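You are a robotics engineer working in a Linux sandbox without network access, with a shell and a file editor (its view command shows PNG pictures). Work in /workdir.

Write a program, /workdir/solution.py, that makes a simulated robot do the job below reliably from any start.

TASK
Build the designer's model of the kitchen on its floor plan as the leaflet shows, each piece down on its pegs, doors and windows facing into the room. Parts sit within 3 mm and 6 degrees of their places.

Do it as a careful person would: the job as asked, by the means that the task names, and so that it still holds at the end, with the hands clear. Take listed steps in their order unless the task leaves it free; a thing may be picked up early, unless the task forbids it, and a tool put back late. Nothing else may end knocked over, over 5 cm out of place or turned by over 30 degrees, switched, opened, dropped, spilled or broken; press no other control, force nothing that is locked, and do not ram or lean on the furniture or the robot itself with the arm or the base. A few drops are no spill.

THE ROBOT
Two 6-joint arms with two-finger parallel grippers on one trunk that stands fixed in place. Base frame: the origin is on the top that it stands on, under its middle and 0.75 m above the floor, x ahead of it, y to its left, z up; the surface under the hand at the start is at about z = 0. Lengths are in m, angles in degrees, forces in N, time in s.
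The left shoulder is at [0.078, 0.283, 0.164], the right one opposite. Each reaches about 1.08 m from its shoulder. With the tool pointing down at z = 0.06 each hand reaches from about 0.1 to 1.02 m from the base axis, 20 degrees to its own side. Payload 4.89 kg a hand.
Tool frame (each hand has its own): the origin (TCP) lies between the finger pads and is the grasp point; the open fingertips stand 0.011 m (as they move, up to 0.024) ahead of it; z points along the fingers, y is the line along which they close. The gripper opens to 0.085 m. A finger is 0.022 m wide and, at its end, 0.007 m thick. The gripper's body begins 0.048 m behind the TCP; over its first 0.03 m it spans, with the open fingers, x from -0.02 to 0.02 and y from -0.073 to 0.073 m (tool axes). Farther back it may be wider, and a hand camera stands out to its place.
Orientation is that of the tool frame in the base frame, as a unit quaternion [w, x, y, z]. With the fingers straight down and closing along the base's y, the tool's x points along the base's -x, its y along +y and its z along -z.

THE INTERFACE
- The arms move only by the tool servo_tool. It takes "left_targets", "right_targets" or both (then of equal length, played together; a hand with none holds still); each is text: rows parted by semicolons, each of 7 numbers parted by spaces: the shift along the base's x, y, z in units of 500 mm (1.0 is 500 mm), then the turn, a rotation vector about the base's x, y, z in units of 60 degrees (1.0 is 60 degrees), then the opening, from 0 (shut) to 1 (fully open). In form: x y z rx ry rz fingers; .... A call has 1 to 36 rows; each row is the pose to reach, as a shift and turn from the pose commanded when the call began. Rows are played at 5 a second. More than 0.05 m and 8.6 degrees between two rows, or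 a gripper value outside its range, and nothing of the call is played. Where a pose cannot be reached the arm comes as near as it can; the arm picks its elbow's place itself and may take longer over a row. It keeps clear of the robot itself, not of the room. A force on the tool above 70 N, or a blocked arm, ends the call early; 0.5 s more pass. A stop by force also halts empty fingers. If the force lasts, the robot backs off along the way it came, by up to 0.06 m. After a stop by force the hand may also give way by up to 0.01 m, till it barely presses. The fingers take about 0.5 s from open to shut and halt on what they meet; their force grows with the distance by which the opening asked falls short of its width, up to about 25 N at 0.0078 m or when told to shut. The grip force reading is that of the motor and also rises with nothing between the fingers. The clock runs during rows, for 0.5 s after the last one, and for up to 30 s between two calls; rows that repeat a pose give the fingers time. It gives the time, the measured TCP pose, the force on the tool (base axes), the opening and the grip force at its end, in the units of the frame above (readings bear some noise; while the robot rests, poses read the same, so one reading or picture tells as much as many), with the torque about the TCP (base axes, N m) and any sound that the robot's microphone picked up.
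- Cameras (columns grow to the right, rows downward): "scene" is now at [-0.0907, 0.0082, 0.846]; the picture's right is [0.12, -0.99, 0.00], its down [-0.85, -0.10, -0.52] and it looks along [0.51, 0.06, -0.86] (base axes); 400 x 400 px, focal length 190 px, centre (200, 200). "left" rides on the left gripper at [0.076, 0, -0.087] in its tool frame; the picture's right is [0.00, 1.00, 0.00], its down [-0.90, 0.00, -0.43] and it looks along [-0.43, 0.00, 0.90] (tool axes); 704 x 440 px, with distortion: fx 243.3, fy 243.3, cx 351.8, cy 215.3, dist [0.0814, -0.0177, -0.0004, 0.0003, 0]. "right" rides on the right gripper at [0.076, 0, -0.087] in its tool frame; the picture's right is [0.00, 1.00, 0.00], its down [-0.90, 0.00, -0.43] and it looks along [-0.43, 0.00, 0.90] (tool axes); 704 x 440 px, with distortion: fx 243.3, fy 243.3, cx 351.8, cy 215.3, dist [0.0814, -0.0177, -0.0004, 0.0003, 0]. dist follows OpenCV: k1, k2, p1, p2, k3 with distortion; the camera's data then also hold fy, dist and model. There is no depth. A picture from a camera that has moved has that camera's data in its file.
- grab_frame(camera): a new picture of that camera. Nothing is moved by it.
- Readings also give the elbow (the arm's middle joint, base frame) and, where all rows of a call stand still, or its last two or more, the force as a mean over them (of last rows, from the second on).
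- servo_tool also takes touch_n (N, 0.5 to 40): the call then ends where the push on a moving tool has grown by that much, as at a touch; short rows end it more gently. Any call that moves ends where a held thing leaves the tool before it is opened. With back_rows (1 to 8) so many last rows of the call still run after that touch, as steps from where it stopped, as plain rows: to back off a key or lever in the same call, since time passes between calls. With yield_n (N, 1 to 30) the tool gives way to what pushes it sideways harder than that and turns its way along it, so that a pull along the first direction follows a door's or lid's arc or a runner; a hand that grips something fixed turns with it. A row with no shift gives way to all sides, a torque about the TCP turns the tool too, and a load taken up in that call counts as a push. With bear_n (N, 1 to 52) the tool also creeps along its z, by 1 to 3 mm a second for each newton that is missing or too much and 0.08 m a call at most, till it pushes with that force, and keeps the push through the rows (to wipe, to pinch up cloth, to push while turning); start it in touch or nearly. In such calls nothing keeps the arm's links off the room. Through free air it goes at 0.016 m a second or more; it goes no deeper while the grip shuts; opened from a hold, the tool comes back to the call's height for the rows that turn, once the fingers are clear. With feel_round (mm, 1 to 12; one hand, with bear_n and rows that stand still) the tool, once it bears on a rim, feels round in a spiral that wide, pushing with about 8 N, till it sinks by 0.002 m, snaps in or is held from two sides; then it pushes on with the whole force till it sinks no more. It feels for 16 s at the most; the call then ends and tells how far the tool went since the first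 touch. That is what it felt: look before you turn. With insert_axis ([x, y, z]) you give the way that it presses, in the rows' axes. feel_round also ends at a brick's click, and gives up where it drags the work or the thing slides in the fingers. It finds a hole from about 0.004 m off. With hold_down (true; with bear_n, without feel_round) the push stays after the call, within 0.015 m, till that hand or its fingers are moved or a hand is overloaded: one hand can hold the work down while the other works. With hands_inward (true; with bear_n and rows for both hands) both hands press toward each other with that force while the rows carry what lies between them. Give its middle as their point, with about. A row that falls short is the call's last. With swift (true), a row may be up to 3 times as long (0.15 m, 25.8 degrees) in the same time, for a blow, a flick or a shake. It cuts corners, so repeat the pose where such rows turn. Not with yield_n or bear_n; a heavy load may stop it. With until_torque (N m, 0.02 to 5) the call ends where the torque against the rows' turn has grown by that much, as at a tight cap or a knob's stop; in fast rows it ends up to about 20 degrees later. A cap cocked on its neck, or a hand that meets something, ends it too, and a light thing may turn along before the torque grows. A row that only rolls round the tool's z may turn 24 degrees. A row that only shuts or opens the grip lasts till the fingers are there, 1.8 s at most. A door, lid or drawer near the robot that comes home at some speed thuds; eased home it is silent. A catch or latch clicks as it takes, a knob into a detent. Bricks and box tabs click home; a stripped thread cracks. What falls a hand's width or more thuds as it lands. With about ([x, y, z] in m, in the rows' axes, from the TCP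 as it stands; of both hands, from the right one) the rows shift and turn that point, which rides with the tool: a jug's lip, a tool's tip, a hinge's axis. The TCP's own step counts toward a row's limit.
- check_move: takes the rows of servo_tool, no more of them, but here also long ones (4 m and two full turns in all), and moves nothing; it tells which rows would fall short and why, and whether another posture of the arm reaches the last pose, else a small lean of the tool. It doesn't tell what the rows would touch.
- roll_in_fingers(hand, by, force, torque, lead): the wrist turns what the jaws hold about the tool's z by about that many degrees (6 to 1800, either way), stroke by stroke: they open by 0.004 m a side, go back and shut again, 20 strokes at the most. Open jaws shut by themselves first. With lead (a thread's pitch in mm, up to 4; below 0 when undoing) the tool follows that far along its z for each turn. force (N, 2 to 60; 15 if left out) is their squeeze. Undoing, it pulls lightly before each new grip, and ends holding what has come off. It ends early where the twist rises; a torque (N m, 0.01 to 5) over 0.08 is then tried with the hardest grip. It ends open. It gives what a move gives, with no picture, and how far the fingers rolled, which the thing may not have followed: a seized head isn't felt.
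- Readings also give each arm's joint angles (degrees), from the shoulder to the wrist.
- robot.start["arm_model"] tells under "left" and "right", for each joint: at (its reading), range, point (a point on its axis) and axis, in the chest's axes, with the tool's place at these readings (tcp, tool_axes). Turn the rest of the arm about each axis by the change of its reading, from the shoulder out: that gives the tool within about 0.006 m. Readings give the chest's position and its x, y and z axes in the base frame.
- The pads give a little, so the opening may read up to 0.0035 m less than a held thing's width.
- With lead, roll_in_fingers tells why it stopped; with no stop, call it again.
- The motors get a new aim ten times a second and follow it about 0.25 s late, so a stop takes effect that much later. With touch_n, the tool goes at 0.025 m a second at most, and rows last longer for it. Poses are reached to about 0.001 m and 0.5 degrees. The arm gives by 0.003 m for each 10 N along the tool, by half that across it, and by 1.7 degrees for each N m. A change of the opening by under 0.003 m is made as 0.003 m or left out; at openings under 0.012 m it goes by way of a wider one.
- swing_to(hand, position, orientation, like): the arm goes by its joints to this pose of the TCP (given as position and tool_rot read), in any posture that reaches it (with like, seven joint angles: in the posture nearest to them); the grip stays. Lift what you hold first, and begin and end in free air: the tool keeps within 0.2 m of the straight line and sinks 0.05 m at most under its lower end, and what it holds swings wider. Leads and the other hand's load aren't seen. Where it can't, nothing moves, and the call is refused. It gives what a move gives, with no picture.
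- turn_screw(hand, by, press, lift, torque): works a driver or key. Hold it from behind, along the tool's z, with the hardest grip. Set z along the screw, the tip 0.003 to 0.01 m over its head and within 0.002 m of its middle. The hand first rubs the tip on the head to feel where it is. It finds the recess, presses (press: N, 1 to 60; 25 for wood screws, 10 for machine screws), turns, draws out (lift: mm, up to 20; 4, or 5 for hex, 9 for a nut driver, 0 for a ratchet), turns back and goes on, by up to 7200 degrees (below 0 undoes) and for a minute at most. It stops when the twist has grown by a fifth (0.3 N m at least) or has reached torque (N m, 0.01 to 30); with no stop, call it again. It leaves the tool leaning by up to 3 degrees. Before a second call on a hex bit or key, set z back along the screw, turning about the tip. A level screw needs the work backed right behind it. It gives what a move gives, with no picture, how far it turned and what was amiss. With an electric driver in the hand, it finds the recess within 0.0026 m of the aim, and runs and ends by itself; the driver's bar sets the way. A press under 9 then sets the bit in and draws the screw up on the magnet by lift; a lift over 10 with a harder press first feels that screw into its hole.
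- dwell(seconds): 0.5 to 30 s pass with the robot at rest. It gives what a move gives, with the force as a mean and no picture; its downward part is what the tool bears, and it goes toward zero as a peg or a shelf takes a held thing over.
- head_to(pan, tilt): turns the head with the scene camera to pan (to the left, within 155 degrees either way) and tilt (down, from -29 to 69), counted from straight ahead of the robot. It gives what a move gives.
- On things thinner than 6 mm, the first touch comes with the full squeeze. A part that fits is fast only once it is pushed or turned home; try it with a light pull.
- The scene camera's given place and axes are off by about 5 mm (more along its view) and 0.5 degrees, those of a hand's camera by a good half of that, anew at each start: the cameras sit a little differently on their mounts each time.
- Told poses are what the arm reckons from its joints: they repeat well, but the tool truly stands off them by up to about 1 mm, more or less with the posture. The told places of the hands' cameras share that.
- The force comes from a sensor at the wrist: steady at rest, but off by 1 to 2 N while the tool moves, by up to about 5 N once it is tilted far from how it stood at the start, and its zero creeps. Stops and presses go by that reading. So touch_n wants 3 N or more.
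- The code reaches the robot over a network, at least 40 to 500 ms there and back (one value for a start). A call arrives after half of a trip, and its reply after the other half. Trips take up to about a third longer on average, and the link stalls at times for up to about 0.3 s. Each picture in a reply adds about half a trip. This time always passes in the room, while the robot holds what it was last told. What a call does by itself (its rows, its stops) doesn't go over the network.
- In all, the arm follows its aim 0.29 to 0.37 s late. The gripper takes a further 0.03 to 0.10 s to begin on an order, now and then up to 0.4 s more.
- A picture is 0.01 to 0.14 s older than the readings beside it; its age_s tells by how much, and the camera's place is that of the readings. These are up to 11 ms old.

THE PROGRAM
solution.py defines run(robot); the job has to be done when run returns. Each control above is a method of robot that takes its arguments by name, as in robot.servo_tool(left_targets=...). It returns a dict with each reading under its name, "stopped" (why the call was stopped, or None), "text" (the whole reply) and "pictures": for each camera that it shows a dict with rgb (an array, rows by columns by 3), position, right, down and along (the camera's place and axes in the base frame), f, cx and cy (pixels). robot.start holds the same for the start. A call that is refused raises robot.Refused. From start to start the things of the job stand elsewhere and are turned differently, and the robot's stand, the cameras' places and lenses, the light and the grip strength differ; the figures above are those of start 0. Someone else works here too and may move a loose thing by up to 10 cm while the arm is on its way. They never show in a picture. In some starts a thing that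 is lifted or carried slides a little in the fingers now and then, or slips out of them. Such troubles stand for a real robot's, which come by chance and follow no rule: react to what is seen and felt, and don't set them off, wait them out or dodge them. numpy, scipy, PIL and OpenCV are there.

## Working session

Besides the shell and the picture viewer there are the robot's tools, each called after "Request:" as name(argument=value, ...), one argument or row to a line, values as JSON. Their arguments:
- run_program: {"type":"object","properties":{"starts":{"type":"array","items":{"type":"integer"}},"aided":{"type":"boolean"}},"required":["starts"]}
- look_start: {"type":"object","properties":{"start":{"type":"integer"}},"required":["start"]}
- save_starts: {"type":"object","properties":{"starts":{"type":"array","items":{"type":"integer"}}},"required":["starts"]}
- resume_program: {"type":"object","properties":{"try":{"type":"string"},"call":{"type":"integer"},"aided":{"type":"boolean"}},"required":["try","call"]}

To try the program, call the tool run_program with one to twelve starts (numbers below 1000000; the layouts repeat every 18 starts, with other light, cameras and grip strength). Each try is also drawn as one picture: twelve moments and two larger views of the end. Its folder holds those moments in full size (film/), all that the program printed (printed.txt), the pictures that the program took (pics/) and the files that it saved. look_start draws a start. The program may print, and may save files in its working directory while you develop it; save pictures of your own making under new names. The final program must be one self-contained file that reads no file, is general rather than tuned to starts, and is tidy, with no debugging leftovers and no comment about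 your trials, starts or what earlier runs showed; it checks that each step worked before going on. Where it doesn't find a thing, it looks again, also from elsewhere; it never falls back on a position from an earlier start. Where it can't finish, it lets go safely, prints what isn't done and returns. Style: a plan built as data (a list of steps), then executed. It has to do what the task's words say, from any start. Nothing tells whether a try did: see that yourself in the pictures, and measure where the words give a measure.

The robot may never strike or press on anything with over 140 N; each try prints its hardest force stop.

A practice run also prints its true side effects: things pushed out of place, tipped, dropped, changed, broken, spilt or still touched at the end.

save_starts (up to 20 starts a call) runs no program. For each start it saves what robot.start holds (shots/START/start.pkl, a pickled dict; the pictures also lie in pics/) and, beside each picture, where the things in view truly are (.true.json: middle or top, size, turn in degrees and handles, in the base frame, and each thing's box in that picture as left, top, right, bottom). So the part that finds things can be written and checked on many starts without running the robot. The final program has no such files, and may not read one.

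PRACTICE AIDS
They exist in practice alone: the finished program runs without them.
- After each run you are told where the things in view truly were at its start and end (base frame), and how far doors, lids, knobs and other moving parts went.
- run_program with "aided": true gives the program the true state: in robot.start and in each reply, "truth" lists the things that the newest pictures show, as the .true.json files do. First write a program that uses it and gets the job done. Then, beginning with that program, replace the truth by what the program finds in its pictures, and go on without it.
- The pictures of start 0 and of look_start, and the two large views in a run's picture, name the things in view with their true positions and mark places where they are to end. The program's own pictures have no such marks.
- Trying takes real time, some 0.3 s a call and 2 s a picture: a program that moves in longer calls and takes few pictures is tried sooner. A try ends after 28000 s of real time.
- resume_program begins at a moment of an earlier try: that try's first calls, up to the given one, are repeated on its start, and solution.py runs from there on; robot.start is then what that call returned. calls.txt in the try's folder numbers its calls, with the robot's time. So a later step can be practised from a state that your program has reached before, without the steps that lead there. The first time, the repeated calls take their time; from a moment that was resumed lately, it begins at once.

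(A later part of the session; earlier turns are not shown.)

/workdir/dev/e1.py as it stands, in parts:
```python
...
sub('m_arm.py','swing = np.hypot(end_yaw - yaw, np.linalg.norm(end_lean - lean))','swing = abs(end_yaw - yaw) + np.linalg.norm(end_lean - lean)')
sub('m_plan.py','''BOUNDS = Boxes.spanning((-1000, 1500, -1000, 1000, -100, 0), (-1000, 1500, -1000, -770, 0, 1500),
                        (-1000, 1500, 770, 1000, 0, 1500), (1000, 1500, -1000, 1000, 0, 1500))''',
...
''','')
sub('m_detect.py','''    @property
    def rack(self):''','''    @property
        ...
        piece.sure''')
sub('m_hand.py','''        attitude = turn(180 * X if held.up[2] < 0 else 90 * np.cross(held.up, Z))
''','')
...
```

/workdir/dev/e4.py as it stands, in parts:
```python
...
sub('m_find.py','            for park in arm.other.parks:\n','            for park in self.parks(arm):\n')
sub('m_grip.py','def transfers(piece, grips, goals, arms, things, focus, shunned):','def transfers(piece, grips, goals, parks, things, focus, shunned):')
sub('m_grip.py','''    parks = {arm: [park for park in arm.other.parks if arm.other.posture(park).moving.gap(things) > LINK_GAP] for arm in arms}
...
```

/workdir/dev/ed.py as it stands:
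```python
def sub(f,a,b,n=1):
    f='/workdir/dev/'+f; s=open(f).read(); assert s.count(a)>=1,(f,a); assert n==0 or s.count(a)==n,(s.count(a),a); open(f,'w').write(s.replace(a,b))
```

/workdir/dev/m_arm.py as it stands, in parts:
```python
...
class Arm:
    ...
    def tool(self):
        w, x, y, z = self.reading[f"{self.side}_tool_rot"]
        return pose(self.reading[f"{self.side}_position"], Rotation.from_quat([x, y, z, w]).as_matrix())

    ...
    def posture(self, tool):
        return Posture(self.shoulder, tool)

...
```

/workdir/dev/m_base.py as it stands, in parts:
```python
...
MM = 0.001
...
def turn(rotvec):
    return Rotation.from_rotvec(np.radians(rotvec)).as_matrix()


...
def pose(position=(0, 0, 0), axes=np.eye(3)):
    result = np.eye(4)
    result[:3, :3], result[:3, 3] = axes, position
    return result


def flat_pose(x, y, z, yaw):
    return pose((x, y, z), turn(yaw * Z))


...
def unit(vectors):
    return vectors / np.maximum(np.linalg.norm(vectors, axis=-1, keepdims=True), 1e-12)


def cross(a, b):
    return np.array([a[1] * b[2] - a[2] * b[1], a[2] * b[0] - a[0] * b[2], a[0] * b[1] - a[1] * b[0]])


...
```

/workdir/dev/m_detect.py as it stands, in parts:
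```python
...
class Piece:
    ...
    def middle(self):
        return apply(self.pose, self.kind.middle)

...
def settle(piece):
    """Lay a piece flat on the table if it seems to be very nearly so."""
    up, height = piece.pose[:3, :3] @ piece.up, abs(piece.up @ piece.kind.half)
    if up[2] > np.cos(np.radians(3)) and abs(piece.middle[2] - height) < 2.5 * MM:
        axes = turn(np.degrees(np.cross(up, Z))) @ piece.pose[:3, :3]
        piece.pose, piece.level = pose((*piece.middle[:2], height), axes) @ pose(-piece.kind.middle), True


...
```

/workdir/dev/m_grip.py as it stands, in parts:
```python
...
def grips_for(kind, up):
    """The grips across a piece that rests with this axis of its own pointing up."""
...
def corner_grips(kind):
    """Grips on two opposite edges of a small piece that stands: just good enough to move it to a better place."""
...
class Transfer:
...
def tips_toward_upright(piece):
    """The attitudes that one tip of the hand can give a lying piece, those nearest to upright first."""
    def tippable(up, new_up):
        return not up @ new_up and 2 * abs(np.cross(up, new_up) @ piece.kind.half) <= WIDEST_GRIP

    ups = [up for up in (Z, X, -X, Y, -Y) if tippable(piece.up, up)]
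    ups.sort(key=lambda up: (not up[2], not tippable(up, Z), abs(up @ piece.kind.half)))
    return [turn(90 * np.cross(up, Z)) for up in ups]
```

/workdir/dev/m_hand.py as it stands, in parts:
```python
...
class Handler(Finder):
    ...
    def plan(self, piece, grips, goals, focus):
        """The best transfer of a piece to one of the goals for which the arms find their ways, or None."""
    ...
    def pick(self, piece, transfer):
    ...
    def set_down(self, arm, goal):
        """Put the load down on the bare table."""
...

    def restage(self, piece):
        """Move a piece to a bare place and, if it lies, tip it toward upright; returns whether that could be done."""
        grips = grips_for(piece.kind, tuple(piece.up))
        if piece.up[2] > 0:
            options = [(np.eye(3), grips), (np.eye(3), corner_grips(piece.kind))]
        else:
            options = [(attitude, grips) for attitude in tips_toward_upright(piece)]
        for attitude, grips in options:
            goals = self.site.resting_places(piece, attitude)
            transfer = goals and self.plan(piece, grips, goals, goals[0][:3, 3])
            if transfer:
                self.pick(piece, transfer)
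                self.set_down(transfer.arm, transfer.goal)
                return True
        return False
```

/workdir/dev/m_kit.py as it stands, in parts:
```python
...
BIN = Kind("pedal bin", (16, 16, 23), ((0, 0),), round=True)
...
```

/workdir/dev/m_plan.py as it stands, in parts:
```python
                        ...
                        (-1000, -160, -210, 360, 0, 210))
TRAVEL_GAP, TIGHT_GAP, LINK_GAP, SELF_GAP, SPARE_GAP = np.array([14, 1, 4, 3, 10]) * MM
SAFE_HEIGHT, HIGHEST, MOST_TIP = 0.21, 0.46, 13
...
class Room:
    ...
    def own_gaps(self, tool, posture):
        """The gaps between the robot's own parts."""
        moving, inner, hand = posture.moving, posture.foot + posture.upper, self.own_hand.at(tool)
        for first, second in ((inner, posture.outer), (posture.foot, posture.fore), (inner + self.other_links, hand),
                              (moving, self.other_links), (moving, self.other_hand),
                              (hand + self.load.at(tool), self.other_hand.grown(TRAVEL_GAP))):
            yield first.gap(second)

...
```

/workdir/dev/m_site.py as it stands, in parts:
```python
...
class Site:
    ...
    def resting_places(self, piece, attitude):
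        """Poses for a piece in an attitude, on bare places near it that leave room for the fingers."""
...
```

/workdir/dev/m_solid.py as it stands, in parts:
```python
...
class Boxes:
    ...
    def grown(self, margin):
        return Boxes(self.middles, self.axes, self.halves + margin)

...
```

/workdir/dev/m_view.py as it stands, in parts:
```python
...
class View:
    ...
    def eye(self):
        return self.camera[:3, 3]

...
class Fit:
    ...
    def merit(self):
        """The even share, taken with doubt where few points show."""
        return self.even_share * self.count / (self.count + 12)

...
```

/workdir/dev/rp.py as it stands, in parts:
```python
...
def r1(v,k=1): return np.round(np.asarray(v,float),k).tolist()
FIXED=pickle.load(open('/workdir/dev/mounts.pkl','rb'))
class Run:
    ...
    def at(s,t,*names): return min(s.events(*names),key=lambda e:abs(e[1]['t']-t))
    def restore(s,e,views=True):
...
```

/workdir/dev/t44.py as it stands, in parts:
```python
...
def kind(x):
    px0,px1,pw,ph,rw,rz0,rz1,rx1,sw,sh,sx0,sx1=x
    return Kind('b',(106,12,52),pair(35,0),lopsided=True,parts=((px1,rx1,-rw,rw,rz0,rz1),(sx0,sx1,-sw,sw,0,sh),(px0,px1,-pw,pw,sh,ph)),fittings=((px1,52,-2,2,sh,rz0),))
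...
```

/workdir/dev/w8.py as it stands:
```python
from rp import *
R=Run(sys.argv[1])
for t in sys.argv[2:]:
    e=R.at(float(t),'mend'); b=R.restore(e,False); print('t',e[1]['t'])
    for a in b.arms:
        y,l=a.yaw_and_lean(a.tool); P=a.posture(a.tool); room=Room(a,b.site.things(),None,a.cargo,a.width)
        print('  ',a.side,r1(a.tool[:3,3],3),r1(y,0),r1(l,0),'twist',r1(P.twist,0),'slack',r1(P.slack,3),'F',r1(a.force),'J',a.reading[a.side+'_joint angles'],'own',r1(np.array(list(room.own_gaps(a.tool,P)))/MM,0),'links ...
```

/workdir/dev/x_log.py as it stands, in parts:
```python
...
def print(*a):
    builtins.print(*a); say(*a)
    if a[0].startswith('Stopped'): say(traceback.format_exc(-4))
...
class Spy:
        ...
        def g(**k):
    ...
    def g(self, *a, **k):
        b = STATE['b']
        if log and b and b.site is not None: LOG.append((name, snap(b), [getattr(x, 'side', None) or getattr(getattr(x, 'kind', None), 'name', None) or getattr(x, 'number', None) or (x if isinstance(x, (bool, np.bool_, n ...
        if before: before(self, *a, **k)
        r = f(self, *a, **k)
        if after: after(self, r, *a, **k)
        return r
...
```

Request:
run_program(
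  starts=[200,202,203,204],
)

```text
start 200: the program ran to its end; ended at 2615 s after 1113 calls; force stops 0; side effects: none; picture: runs/038_start200/film.png
truly, at the start (base frame, m): model floor middle [0.35, 0.058, 0.013], turned -94.0 degrees; model drawer chest middle [0.625, -0.249, 0.028], turned -155.0 degrees; model beadboard niche middle [0.263, -0.283, 0.017], turned -50.0 degrees; model china cupboard middle [0.389, -0.202, 0.024], turned 70.0 degrees; model pantry middle [0.253, 0.151, 0.034], turned -173.0 degrees; model pantry middle [0.555, -0.447, 0.066], turned 98.0 degrees; model crown molding middle [0.272, -0.189, 0.006], turned -2.0 degrees; model fridge middle [0.601, 0.327, 0.052], turned -62.0 degrees; model fridge cupboard middle [0.513, 0.328, 0.016], turned 71.0 degrees; model island base middle [0.367, 0.336, 0.025], turned 93.0 degrees; model island top middle [0.196, 0.349, 0.005], turned -4.0 degrees; model sink unit middle [0.629, 0.447, 0.024], turned -180.0 degrees; model sink counter middle [0.448, 0.41, 0.012], turned 83.0 degrees; model microwave middle [0.403, -0.304, 0.009], turned -51.0 degrees; model hutch wall middle [0.319, 0.53, 0.078], turned -2.0 degrees; model arch middle [0.318, 0.48, 0.078], turned -2.0 degrees
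truly, at the end (base frame, m): model floor middle [0.35, 0.058, 0.013], turned -94.0 degrees; model drawer chest middle [0.439, -0.039, 0.048], turned -94.0 degrees; model china cupboard middle [0.445, -0.039, 0.121], turned -94.0 degrees; model pantry middle [0.443, 0.016, 0.086], turned -94.0 degrees; model pantry middle [0.435, -0.093, 0.086], turned -94.0 degrees; model crown molding middle [0.439, -0.038, 0.151], turned 86.0 degrees; model fridge middle [0.441, 0.057, 0.072], turned -94.0 degrees; model fridge cupboard middle [0.441, 0.057, 0.134], turned -94.0 degrees; model island base middle [0.298, 0.095, 0.045], turned -94.0 degrees; model island top middle [0.298, 0.095, 0.068], turned 86.0 degrees; model sink unit middle [0.309, 0.202, 0.044], turned -94.0 degrees; model sink counter middle [0.309, 0.202, 0.073], turned -94.0 degrees; model microwave middle [0.358, 0.2, 0.08], turned -94.0 degrees; model pedal bin middle [0.422, 0.193, 0.032], turned 175.0 degrees; model hutch wall middle [0.465, -0.01, 0.09], turned 86.0 degrees; model arch middle [0.477, 0.163, 0.09], turned 86.0 degrees
Trouble: the right arm fell short.
Trouble: the grip on the microwave is amiss.
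The kitchen is built.

start 202: the program ran to its end; ended at 2270 s after 866 calls; force stops 0; side effects: none; picture: runs/038_start202/film.png
truly, at the start (base frame, m): model floor middle [0.362, 0.054, 0.013], turned -91.0 degrees; model drawer chest middle [0.138, -0.238, 0.028], turned -44.0 degrees; model beadboard niche middle [0.299, -0.186, 0.017], turned 90.0 degrees; model china cupboard middle [0.388, -0.243, 0.024], turned -60.0 degrees; model pantry middle [0.406, -0.318, 0.066], turned -75.0 degrees; model pantry middle [0.578, -0.265, 0.066], turned 138.0 degrees; model crown molding middle [0.253, -0.263, 0.006], turned -90.0 degrees; model fridge middle [0.632, 0.312, 0.052], turned 90.0 degrees; model fridge cupboard middle [0.626, 0.443, 0.016], turned 61.0 degrees; model island base middle [0.33, 0.362, 0.025], turned 178.0 degrees; model island top middle [0.195, 0.356, 0.005], turned -34.0 degrees; model sink unit middle [0.507, 0.328, 0.024], turned -122.0 degrees; model sink counter middle [0.402, 0.366, 0.012], turned 175.0 degrees; model microwave middle [0.569, -0.381, 0.009], turned -99.0 degrees; model hutch wall middle [0.442, 0.543, 0.078], turned 2.0 degrees; model arch middle [0.444, 0.493, 0.078], turned 2.0 degrees
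truly, at the end (base frame, m): model floor middle [0.362, 0.054, 0.013], turned -91.0 degrees; model drawer chest middle [0.456, -0.037, 0.048], turned -91.0 degrees; model beadboard niche middle [0.464, -0.037, 0.087], turned -91.0 degrees; model china cupboard middle [0.462, -0.037, 0.121], turned -91.0 degrees; model pantry middle [0.457, 0.017, 0.086], turned -91.0 degrees; model pantry middle [0.455, -0.091, 0.086], turned -91.0 degrees; model crown molding middle [0.456, -0.037, 0.151], turned 89.0 degrees; model fridge middle [0.453, 0.059, 0.072], turned -91.0 degrees; model fridge cupboard middle [0.453, 0.058, 0.134], turned -91.0 degrees; model island base middle [0.308, 0.088, 0.045], turned -91.0 degrees; model island top middle [0.308, 0.088, 0.068], turned 89.0 degrees; model sink unit middle [0.313, 0.195, 0.044], turned -91.0 degrees; model sink counter middle [0.313, 0.195, 0.073], turned -91.0 degrees; model microwave middle [0.361, 0.196, 0.08], turned -91.0 degrees; model hutch wall middle [0.481, -0.007, 0.09], turned -91.0 degrees; model arch middle [0.483, 0.165, 0.09], turned 89.0 degrees
The kitchen is built.

start 203: the program ran to its end; ended at 2115 s after 955 calls; force stops 0; side effects: none; picture: runs/038_start203/film.png
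truly, at the start (base frame, m): model floor middle [0.36, -0.049, 0.013], turned -85.0 degrees; model drawer chest middle [0.17, -0.291, 0.028], turned -136.0 degrees; model beadboard niche middle [0.347, -0.347, 0.017], turned 104.0 degrees; model china cupboard middle [0.407, -0.332, 0.024], turned -87.0 degrees; model pantry middle [0.61, -0.353, 0.066], turned -110.0 degrees; model crown molding middle [0.232, -0.414, 0.006], turned 2.0 degrees; model fridge middle [0.555, 0.314, 0.052], turned -69.0 degrees; model fridge cupboard middle [0.54, 0.226, 0.016], turned 150.0 degrees; model island base middle [0.333, 0.241, 0.025], turned -180.0 degrees; model island top middle [0.253, 0.234, 0.005], turned 8.0 degrees; model sink unit middle [0.472, 0.235, 0.024], turned 178.0 degrees; model sink counter middle [0.412, 0.223, 0.012], turned 179.0 degrees; model pedal bin middle [0.657, -0.349, 0.012], turned 96.0 degrees; model hutch wall middle [0.334, 0.398, 0.078], turned 5.0 degrees; model arch middle [0.338, 0.349, 0.078], turned 5.0 degrees; model patio door wall middle [0.373, -0.478, 0.071], turned -90.0 degrees
truly, at the end (base frame, m): model floor middle [0.36, -0.049, 0.013], turned -85.0 degrees; model drawer chest middle [0.462, -0.13, 0.048], turned -85.0 degrees; model beadboard niche middle [0.47, -0.129, 0.087], turned -85.0 degrees; model china cupboard middle [0.468, -0.129, 0.121], turned -85.0 degrees; model pantry middle [0.458, -0.076, 0.086], turned -85.0 degrees; model pantry middle [0.467, -0.184, 0.086], turned -85.0 degrees; model crown molding middle [0.462, -0.13, 0.151], turned -85.0 degrees; model fridge middle [0.45, -0.035, 0.072], turned -85.0 degrees; model fridge cupboard middle [0.45, -0.035, 0.134], turned -85.0 degrees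; model island base middle [0.303, -0.021, 0.045], turned -85.0 degrees; model island top middle [0.303, -0.021, 0.068], turned -86.0 degrees; model sink unit middle [0.298, 0.087, 0.044], turned -85.0 degrees; model sink counter middle [0.298, 0.087, 0.073], turned -85.0 degrees; model pedal bin middle [0.411, 0.096, 0.032], turned 157.0 degrees; model hutch wall middle [0.484, -0.098, 0.09], turned 95.0 degrees; model arch middle [0.47, 0.074, 0.09], turned 95.0 degrees
Trouble: the pantry isn't where it was.
Trouble: the island base isn't where it was.
The kitchen is built.

start 204: the program ran to its end; ended at 2360 s after 953 calls; force stops 0; side effects: none; picture: runs/038_start204/film.png
truly, at the start (base frame, m): model floor middle [0.365, 0.004, 0.013], turned -93.0 degrees; model drawer chest middle [0.291, -0.238, 0.028], turned -106.0 degrees; model beadboard niche middle [0.357, -0.264, 0.017], turned -100.0 degrees; model china cupboard middle [0.409, -0.267, 0.024], turned -76.0 degrees; model pantry middle [0.572, -0.27, 0.066], turned 86.0 degrees; model pantry middle [0.583, -0.385, 0.066], turned -154.0 degrees; model crown molding middle [0.11, -0.263, 0.006], turned -154.0 degrees; model fridge middle [0.551, 0.284, 0.052], turned -21.0 degrees; model fridge cupboard middle [0.654, 0.351, 0.016], turned -152.0 degrees; model island base middle [0.334, 0.301, 0.025], turned -176.0 degrees; model island top middle [0.222, 0.318, 0.005], turned 91.0 degrees; model sink unit middle [0.472, 0.279, 0.024], turned 176.0 degrees; model sink counter middle [0.414, 0.312, 0.012], turned 178.0 degrees; model microwave middle [0.425, -0.344, 0.009], turned 178.0 degrees; model hutch wall middle [0.378, 0.472, 0.078], turned -1.0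 degrees; model arch middle [0.378, 0.422, 0.078], turned -1.0 degrees
truly, at the end (base frame, m): model floor middle [0.365, 0.004, 0.013], turned -93.0 degrees; model drawer chest middle [0.456, -0.09, 0.048], turned -93.0 degrees; model china cupboard middle [0.461, -0.09, 0.121], turned -93.0 degrees; model pantry middle [0.458, -0.036, 0.086], turned -93.0 degrees; model pantry middle [0.454, -0.144, 0.086], turned -93.0 degrees; model crown molding middle [0.456, -0.09, 0.151], turned 87.0 degrees; model fridge middle [0.456, 0.005, 0.072], turned -93.0 degrees; model fridge cupboard middle [0.456, 0.006, 0.134], turned -93.0 degrees; model island base middle [0.311, 0.039, 0.045], turned -92.0 degrees; model island top middle [0.311, 0.039, 0.068], turned -93.0 degrees; model sink unit middle [0.32, 0.147, 0.044], turned -93.0 degrees; model sink counter middle [0.32, 0.147, 0.073], turned -93.0 degrees; model microwave middle [0.425, -0.344, 0.009], turned 178.0 degrees; model pedal bin middle [0.364, -0.385, 0.008], turned -16.0 degrees; model hutch wall middle [0.378, 0.472, 0.078], turned -1.0 degrees; model arch middle [0.378, 0.422, 0.078], turned -1.0 degrees
Trouble: the drawer chest isn't where it was.
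Trouble: the china cupboard has left the fingers.
Trouble: the pedal bin isn't where it was.
Trouble: the crown molding has left the fingers.
Trouble: the pedal bin can't be taken.
Trouble: the pedal bin can't be taken.
Trouble: the pedal bin can't be taken.
Trouble: the pedal bin can't be taken.
Trouble: the pedal bin can't be taken.
Trouble: the pedal bin can't be taken.
Trouble: the pedal bin can't be taken.
Trouble: the pedal bin can't be taken.
Trouble: the pedal bin can't be taken.
Trouble: the pedal bin can't be taken.
Trouble: the pedal bin can't be taken.
Trouble: the pedal bin can't be taken.
Trouble: the pedal bin can't be taken.
Trouble: the pedal bin can't be taken.
Trouble: the pedal bin can't be taken.
Trouble: the pedal bin can't be taken.
Trouble: the pedal bin can't be taken.
Trouble: the pedal bin can't be taken.
Trouble: the pedal bin can't be taken.
Trouble: the pedal bin can't be taken.
Stopped: the troubles can't be mended.
Not in place: pedal bin, microwave, hutch wall, arch, patio door wall, window wall.
```

```bash
cd /workdir; for s in 200 202 203 204; do tail -n1 runs/038_start$s/trace.txt; done; grep -n -E "pedal|Trouble|detect|SOUND|survey" runs/038_start204/trace.txt | cut -c1-220 | head -30; grep -B3 -A3 Trouble runs/038_start200/trace.txt | cut -c1-200
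```

```text
 2615 end cpu 620 pics 295
 2270 end cpu 518 pics 232
 2115 end cpu 587 pics 258
 2360 end cpu 794 pics 255
7:  149 survey [0.364,0.004] -92.6 missing [] []
10:  202 Trouble: the drawer chest isn't where it was.
12:  242 detect [0.06,0.5,-0.47,-0.03] missing [] [('sink ', 83, '[0.414,0.312,0.005]', '[0.0,0.0,1.0]'), ('drawe', 95, '[0.209,-0.287,0.025]', '[0.0,0.0,1.0]'), ('drawe', 95, '[0.209,-0.287,0.025]', '[-0.0,-0.0,-1.0]'),
55:  702 Trouble: the china cupboard has left the fingers.
56:  707 Trouble: the pedal bin isn't where it was.
57:  723 examine pedal bin False 0.91 -> 0.38 [0.37,-0.38,0.01] true-est None
58:  741 detect [0.19,0.63,-0.49,-0.05] missing [] [('china', 89, '[0.377,-0.307,0.011]', '[-0.0,-1.0,-0.0]'), ('pedal', 72, '[0.364,-0.384,0.008]', '[-1.0,-0.0,-0.0]'), ('china', 89, '[0.377,-0.307,0.011]', '[0.0,1.0,0.
60:  810 examine pedal bin True 0.72 -> 0.74 [0.36,-0.38,0.01] true-est None
90: 1179 SOUND 0]] head pan, tilt: [-1.6, 62.9] heard: thud stopped in row 8 (left hand): the held thing left the t
91: 1179 Trouble: the crown molding has left the fingers.
92: 1200 detect [0.05,0.49,-0.52,-0.08] missing [] [('pedal', 64, '[0.364,-0.383,0.008]', '[-1.0,-0.0,-0.0]'), ('crown', 83, '[0.273,-0.299,0.006]', '[0.0,0.0,1.0]'), ('crown', 83, '[0.273,-0.298,0.006]', '[0.0,0.0,1.0]'
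156: 1912 face pedal bin True looks 1
157: 1912 Trouble: the pedal bin can't be taken.
158: 1948 examine pedal bin False 0.80 -> 0.68 [0.36,-0.38,0.01] true-est None
159: 1962 detect [0.14,0.58,-0.6,-0.16] missing [] [('micro', 90, '[0.424,-0.344,0.009]', '[0.0,0.0,1.0]'), ('pedal', 77, '[0.364,-0.384,0.009]', '[0.0,1.0,0.0]'), ('pedal', 74, '[0.364,-0.384,0.008]', '[0.0,1.0,0.0]'), 
160: 2003 examine pedal bin True 0.78 -> 0.77 [0.36,-0.38,0.01] true-est None
161: 2018 face pedal bin True looks 1
162: 2018 Trouble: the pedal bin can't be taken.
163: 2040 examine pedal bin True 0.81 -> 0.79 [0.36,-0.38,0.01] true-est None
164: 2040 Trouble: the pedal bin can't be taken.
165: 2052 examine pedal bin True 0.79 -> 0.79 [0.36,-0.38,0.01] true-est None
166: 2052 Trouble: the pedal bin can't be taken.
167: 2063 examine pedal bin True 0.79 -> 0.80 [0.36,-0.38,0.01] true-est None
168: 2063 Trouble: the pedal bin can't be taken.
169: 2074 examine pedal bin True 0.80 -> 0.82 [0.36,-0.38,0.01] true-est None
170: 2074 Trouble: the pedal bin can't be taken.
171: 2085 examine pedal bin True 0.82 -> 0.82 [0.36,-0.38,0.01] true-est None
172: 2085 Trouble: the pedal bin can't be taken.
173: 2096 examine pedal bin True 0.82 -> 0.83 [0.36,-0.38,0.01] true-est None
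174: 2096 Trouble: the pedal bin can't be taken.
 1219   stands island base True 0.94/0.93/126 [0.0,0.0,-0.1][0.2,0.1,0.2] looks 0 true None
 1219 PICK sink unit left [0.63,0.45,0.02] w32 o48 contact [0.0,0.0,26.0] lean 0 merit 0.98
 1247   over 0.92 true-est None
 1280 Trouble: the right arm fell short.
 1285   set down [0.33,0.33,0.0]
 1301 STOPPED stopped in row 23 (left hand): the force on the tool changed by as much as was asked; the commanded pose now lies on the
 1327 examine sink unit True 0.92 -> 0.86 [0.33,0.33,0.02] true-est None
--
 1939   stands pedal bin True 0.97/0.98/40 [0.0,0.2,-0.2][-0.2,-0.0,0.0] looks 0 true None
 1939 PICK microwave right [0.4,-0.3,0.01] w28 o44 contact [0.0,0.0,9.0] lean 0 merit 0.98
 1958   over 0.93 true-est None
 1966 Trouble: the grip on the microwave is amiss.
 1990 examine microwave False 0.93 -> 0.46 [0.45,-0.32,0.01] true-est None
 2008 detect [0.23,0.67,-0.54,-0.1] missing [] [('hutch', 90, '[0.32,0.529,0.078]', '[0.0,0.0,1.0]'), ('micro', 93, '[0.502,-0.296,0.009]', '[0.0,0.0,1.0]'), ('micro', 93, '[0.502,-0.296,0.009]', '[0.
 2043 examine microwave True 0.94 -> 0.89 [0.5,-0.3,0.01] true-est None
```

View /workdir/runs/038_start204/film.png

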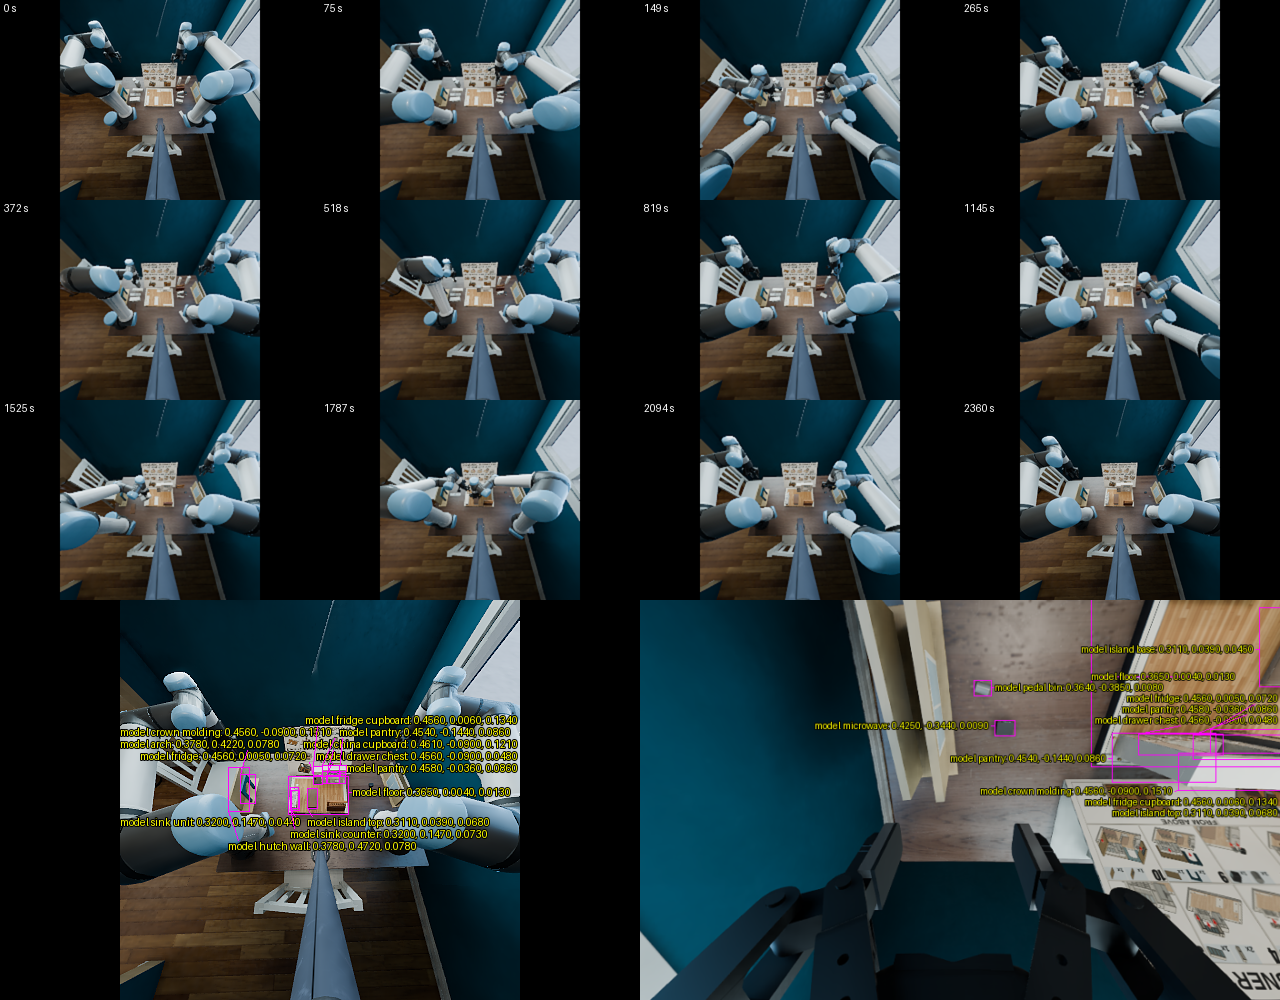

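```bash
cd /workdir; export OMP_NUM_THREADS=1 OPENBLAS_NUM_THREADS=1; cat > dev/y4.py <<'EOF'
from rp import *
import time
R=Run('038_start204')
for t in 1912,2040:
    e=R.at(t,'plan'); b=R.restore(e,False); s=b.site
    p=[p for p in s.loose if p.kind is BIN][0]; print(p.pose.round(3),p.level,p.up,p.middle)
    for level in 0,1:
        if level:
            up=p.pose[:3,:3]@p.up; ax=np.cross(up,Z); axes=turn(np.degrees(np.arcsin(np.linalg.norm(ax)))*unit(ax))@p.pose[:3,:3]
            p.pose=pose((*p.middle[:2],0.008),axes)@pose(-p.kind.middle)
        G=grips_for(BIN,tuple(p.up)); A=tips_toward_upright(p); print(len(G),len(A))
        for att in A[:1]:
            goals=s.resting_places(p,att); m=sorted((g.merit(BIN,(p.pose,goals[0])) for g in G),reverse=True); print(len(goals),r1(m[:5],2))
            t0=time.time(); tr=b.plan(p,G,goals,goals[0][:3,3]); print(tr and (tr.arm.side,tr.grip.tool.round(4),tr.grip.contact,tr.grip.merit(BIN,(p.pose,tr.goal)),tr.goal[:3,3]),time.time()-t0)
EOF
timeout 100 python dev/y4.py; sed -n 50,66p runs/038_start204/trace.txt | cut -c1-180; python dev/w8.py 038_start200 1280 | cut -c1-250
```

```text
[[-0.     0.962 -0.273  0.367]
 [-0.    -0.273 -0.962 -0.373]
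 [-1.     0.     0.     0.008]
 [ 0.     0.     0.     1.   ]] True [-1. -0. -0.] [ 0.36431177 -0.38404609  0.00800027]
718 3
72 [-0.03, -0.03, -0.04, -0.04, -0.05]
None 0.21018552780151367
718 3
72 [-0.03, -0.03, -0.04, -0.04, -0.05]
None 0.22246050834655762
[[ 0.705 -0.651 -0.28   0.367]
 [-0.198  0.198 -0.96  -0.374]
 [ 0.681  0.732  0.011  0.009]
 [ 0.     0.     0.     1.   ]] False [0. 1. 0.] [ 0.36374587 -0.38464562  0.00868772]
718 3
72 [-0.26, -0.26, -0.26, -0.26, -0.28]
None 0.21162009239196777
718 3
72 [-0.03, -0.03, -0.04, -0.04, -0.05]
None 0.2668743133544922
  654   sight* 0.97 0.89 0.69/0.76/96 at [-0.1,0.1,-0.1][-0.0,-0.1,-0.2] slid [0.3,0.2,-0.5][0.0,-0.2,0.0] true None
  660   stands pantry True 0.97/0.96/29 [-0.0,-0.2,0.1][-0.1,-0.0,-0.2] looks 0 true None
  660 PICK china cupboard right [0.41,-0.27,0.02] w22 o38 contact [-0.0,0.0,32.0] lean 0 merit 0.98
  691   over 0.89 true-est None
  702 STOPPED stopped in row 7 (right hand): the held thing left the tool; the commanded pose is now the measured one
  702 Trouble: the china cupboard has left the fingers.
  707 Trouble: the pedal bin isn't where it was.
  723 examine pedal bin False 0.91 -> 0.38 [0.37,-0.38,0.01] true-est None
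  741 detect [0.19,0.63,-0.49,-0.05] missing [] [('china', 89, '[0.377,-0.307,0.011]', '[-0.0,-1.0,-0.0]'), ('pedal', 72, '[0.364,-0.384,0.008]', '[-1.0,-0.0,-0.0]'), ('china', 89,
  791 examine china cupboard True 0.90 -> 0.86 [0.38,-0.31,0.01] true-est None
  810 examine pedal bin True 0.72 -> 0.74 [0.36,-0.38,0.01] true-est None
  810 PICK china cupboard left [0.38,-0.31,0.01] w79 o85 contact [0.0,4.0,27.0] lean 45 merit 0.09
  836   over 0.92 true-est None
  843   set down [0.35,-0.27,0.0]
  864 STOPPED stopped in row 24 (left hand): the force on the tool changed by as much as was asked; the commanded pose now lies on the
  900 examine china cupboard True 0.92 -> 0.87 [0.35,-0.28,0.02] true-est None
  900 PICK china cupboard right [0.35,-0.28,0.02] w22 o38 contact [-0.0,0.0,32.0] lean 0 merit 0.98
t 1280.1
   right [0.407, 0.183, 0.319] -80.0 [-11.0, 2.0, 0.0] twist -131.0 slack 0.065 F [-0.9, -0.9, -0.8] J [50.8, 34.9, 0.0, 46.1, 71.0, 95.2, 131.3] own [255.0, 266.0, 3.0, 78.0, 196.0, 32.0] links 74.0
   left [0.308, 0.202, 0.091] -184.0 [0.0, -0.0, 0.0] twist -167.0 slack 0.151 F [0.6, 0.3, -2.1] J [17.4, -14.4, 0.0, 142.7, 128.2, 90.1, -166.7] own [103.0, 111.0, 160.0, 78.0, 3.0, 30.0] links 72.0
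```

```bash
cd /workdir/dev; cat > /tmp/e.py <<'EOF'
import sys; sys.path.insert(0,'/workdir/dev')
from ed import sub
s=open('m_hand.py').read()
i=s.index('    def restage(self, piece):')
s=s[:i]+'''    def plan_rest(self, piece, attitudes, grips):
        """The best transfer of a piece to a bare place, in the first of some attitudes that allows one; or None."""
        places = (self.site.resting_places(piece, attitude) for attitude in attitudes)
        return next(filter(None, (self.plan(piece, grips, goals, goals[0][:3, 3]) for goals in places if goals)), None)

    def restagings(self, piece):
        """The transfers, or None for each that fails, that bring a piece to a bare place and nearer to upright."""
        grips = grips_for(piece.kind, tuple(piece.up))
        if piece.up[2] > 0:
            yield self.plan_rest(piece, [np.eye(3)], grips)
            yield self.plan_rest(piece, [np.eye(3)], corner_grips(piece.kind))
            return
        yield self.plan_rest(piece, tips_toward_upright(piece), grips)
        for goal in self.site.resting_places(piece, piece.attitude)[::-5]:
            if self.plan_rest(replace(piece, pose=goal), tips_toward_upright(piece)[:1], grips):
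                yield self.plan(piece, grips, [goal], goal[:3, 3])
        yield self.plan_rest(piece, [piece.attitude], grips)

    def restage(self, piece):
        """Move a piece to where it can be taken better; returns whether that could be done."""
        transfer = next(filter(None, self.restagings(piece)), None)
        if transfer:
            self.pick(piece, transfer)
            self.set_down(transfer.arm, transfer.goal)
        return transfer is not None
'''
open('m_hand.py','w').write(s)
sub('m_detect.py','''    """Lay a piece flat on the table if it seems to be very nearly so."""
''','''    """Lay a piece flat on the table if it seems to be very nearly so; a round one that lies has its x axis up."""
    if piece.kind.round and not piece.up[2]:
        piece.pose = piece.pose @ flat_pose(0, 0, 0, np.degrees(np.arctan2(piece.pose[2, 1], piece.pose[2, 0])))
''')
sub('m_grip.py','''    ups = [up for up in (Z, X, -X, Y, -Y) if tippable(piece.up, up)]
''','''    ups = [up for up in (Z, X, -X, Y, -Y) if tippable(piece.up, up) and (up[2] or piece.up[2] or not piece.kind.round)]
''')
sub('m_plan.py','''        for first, second in ((inner, posture.outer), (posture.foot, posture.fore), (inner + self.other_links, hand),
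                              (moving, self.other_links), (moving, self.other_hand),
''','''        for first, second in ((inner, posture.outer), (posture.foot, posture.fore), (inner, hand), (moving, self.other_links),
                              (self.other_links, hand.grown(HAND_GAP)), (moving, self.other_hand.grown(HAND_GAP)),
''')
sub('m_plan.py','''TRAVEL_GAP, TIGHT_GAP, LINK_GAP, SELF_GAP, SPARE_GAP = np.array([14, 1, 4, 3, 10]) * MM''','''TRAVEL_GAP, TIGHT_GAP, LINK_GAP, HAND_GAP, SELF_GAP, SPARE_GAP = np.array([14, 1, 4, 5, 3, 10]) * MM''')
EOF
python /tmp/e.py; cd /workdir; export OMP_NUM_THREADS=1 OPENBLAS_NUM_THREADS=1
cat > dev/y4.py <<'EOF'
from rp import *
import time
R=Run('038_start204')
for t in 2040,:
    e=R.at(t,'plan'); b=R.restore(e,False); s=b.site
    p=[p for p in s.loose if p.kind is BIN][0]; settle(p); print(p.pose.round(3),p.level,p.up,p.middle)
    for k in range(2):
        t0=time.time(); tr=next(filter(None,b.restagings(p)),None); print(tr and (tr.arm.side,r1(tr.grip.tool[:3,2:].T,4),r1(tr.grip.contact,4),tr.grip.merit(BIN,(p.pose,tr.goal)),r1(tr.goal[:3,2:].T,3)),time.time()-t0)
        p.pose=tr.goal
EOF
(timeout 100 python dev/y4.py > /tmp/y4.txt 2>&1 &)
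grep -E "island top|Trouble" runs/037_start111/trace.txt | cut -c1-150 | tail -24
for s in 200 202 203 204; do echo == $s; awk '/PICK/{n=$3" "$4} /push False/{c[n]++} /SLID/{d[n]++} END{for(k in c)printf "%s:%d ",k,c[k]; printf "| slid: "; for(k in d)printf "%s:%d ",k,d[k]; print ""}' runs/038_start$s/trace.txt; grep -E "stands.*(False|looks [1-9])|watch|face .*False|suspects" runs/038_start$s/trace.txt | cut -c1-140; done; sleep 8; cat /tmp/y4.txt
```

```text
  215 Trouble: the floor plan isn't where it was.
  229 Trouble: the right arm fell short.
  469 Trouble: the beadboard niche has left the fingers.
  910 Trouble: the pantry is held the wrong way round.
 1519 PICK island top right [0.19,0.35,0.0] w55 o65 contact [0.0,40.0,6.0] lean 0 merit 0.10
 1565 Trouble: the fingers don't get to the island top.
 1565 PICK island top right [0.19,0.35,0.0] w55 o65 contact [0.0,40.0,6.0] lean 0 merit 0.10
 1608 Trouble: the fingers don't get to the island top.
 1608 PICK island top right [0.19,0.35,0.0] w55 o65 contact [0.0,48.0,7.0] lean 12 merit -0.29
 1645 Trouble: the fingers don't get to the island top.
 1645 PICK island top left [0.19,0.35,0.0] w55 o71 contact [0.0,47.0,7.0] lean 33 merit -1.32
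 1677 Trouble: the right arm fell short.
 1677 PICK island top left [0.19,0.35,0.0] w55 o71 contact [0.0,47.0,7.0] lean 33 merit -1.32
 1709 Trouble: the right arm fell short.
 1709 PICK island top right [0.19,0.35,0.0] w55 o71 contact [0.0,27.0,7.0] lean 12 merit -0.14
 1709 Trouble: the right arm finds no way.
 1709 PICK island top right [0.19,0.35,0.0] w55 o71 contact [0.0,27.0,7.0] lean 12 merit -0.14
 1742 Trouble: the right arm fell short.
 1742 PICK island top right [0.19,0.35,0.0] w55 o71 contact [0.0,27.0,7.0] lean 12 merit -0.14
 1776 Trouble: the fingers don't get to the island top.
 1776 PICK island top left [0.19,0.35,0.0] w55 o65 contact [0.0,8.0,7.0] lean 45 merit -1.08
 1870 examine island top True 0.93 -> 0.90 [0.27,0.32,0.0] true-est None
 1870 PICK island top right [0.27,0.32,0.0] w55 o71 contact [0.0,0.0,6.0] lean 0 merit 0.98
 1926   stands island top True 0.95/0.96/122 [0.1,-0.9,-0.6][0.7,-0.1,0.2] looks 0 true None
== 200
balustrade right:1 pedal bin:1 pantry left:6 sink counter:6 | slid: sink unit:1 fridge cupboard:1 china cupboard:2 pantry right:1 pantry left:1 sink counter:1 
  794   stands pantry True 0.87/0.86/125 [1.6,-0.5,0.2][-0.2,-0.6,-0.2] looks 1 true None
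 1074   stands crown molding True 0.79/0.71/251 [0.4,0.4,1.7][1.0,0.4,-0.2] looks 1 true None
 2435   suspects ['fridge', 'patio door wall']
== 202
sink counter:1 | slid: hutch wall:2 window wall:1 knee wall:1 pantry right:3 pedal bin:1 
 2234   stands window wall True 0.95/0.97/279 [0.0,-0.2,-1.1][0.0,-0.1,0.0] looks 1 true None
== 203
pantry right:1 beadboard niche:6 drawer chest:1 | slid: sink unit:1 arch left:1 crown molding:1 china cupboard:1 island base:1 knee wall:1 pantry right:1 balustrade right:1 sink counter:1 
 1019   stands crown molding True 0.70/0.69/233 [0.0,0.1,-0.2][0.4,-0.1,-0.0] looks 1 true None
 1265   suspects ['sink unit', 'knee wall']
== 204
knee wall:5 | slid: knee wall:1 pantry right:2 island top:1 
 1344   stands crown molding True 0.81/0.65/252 [0.9,0.2,2.0][-1.2,0.2,0.1] looks 1 true None
```

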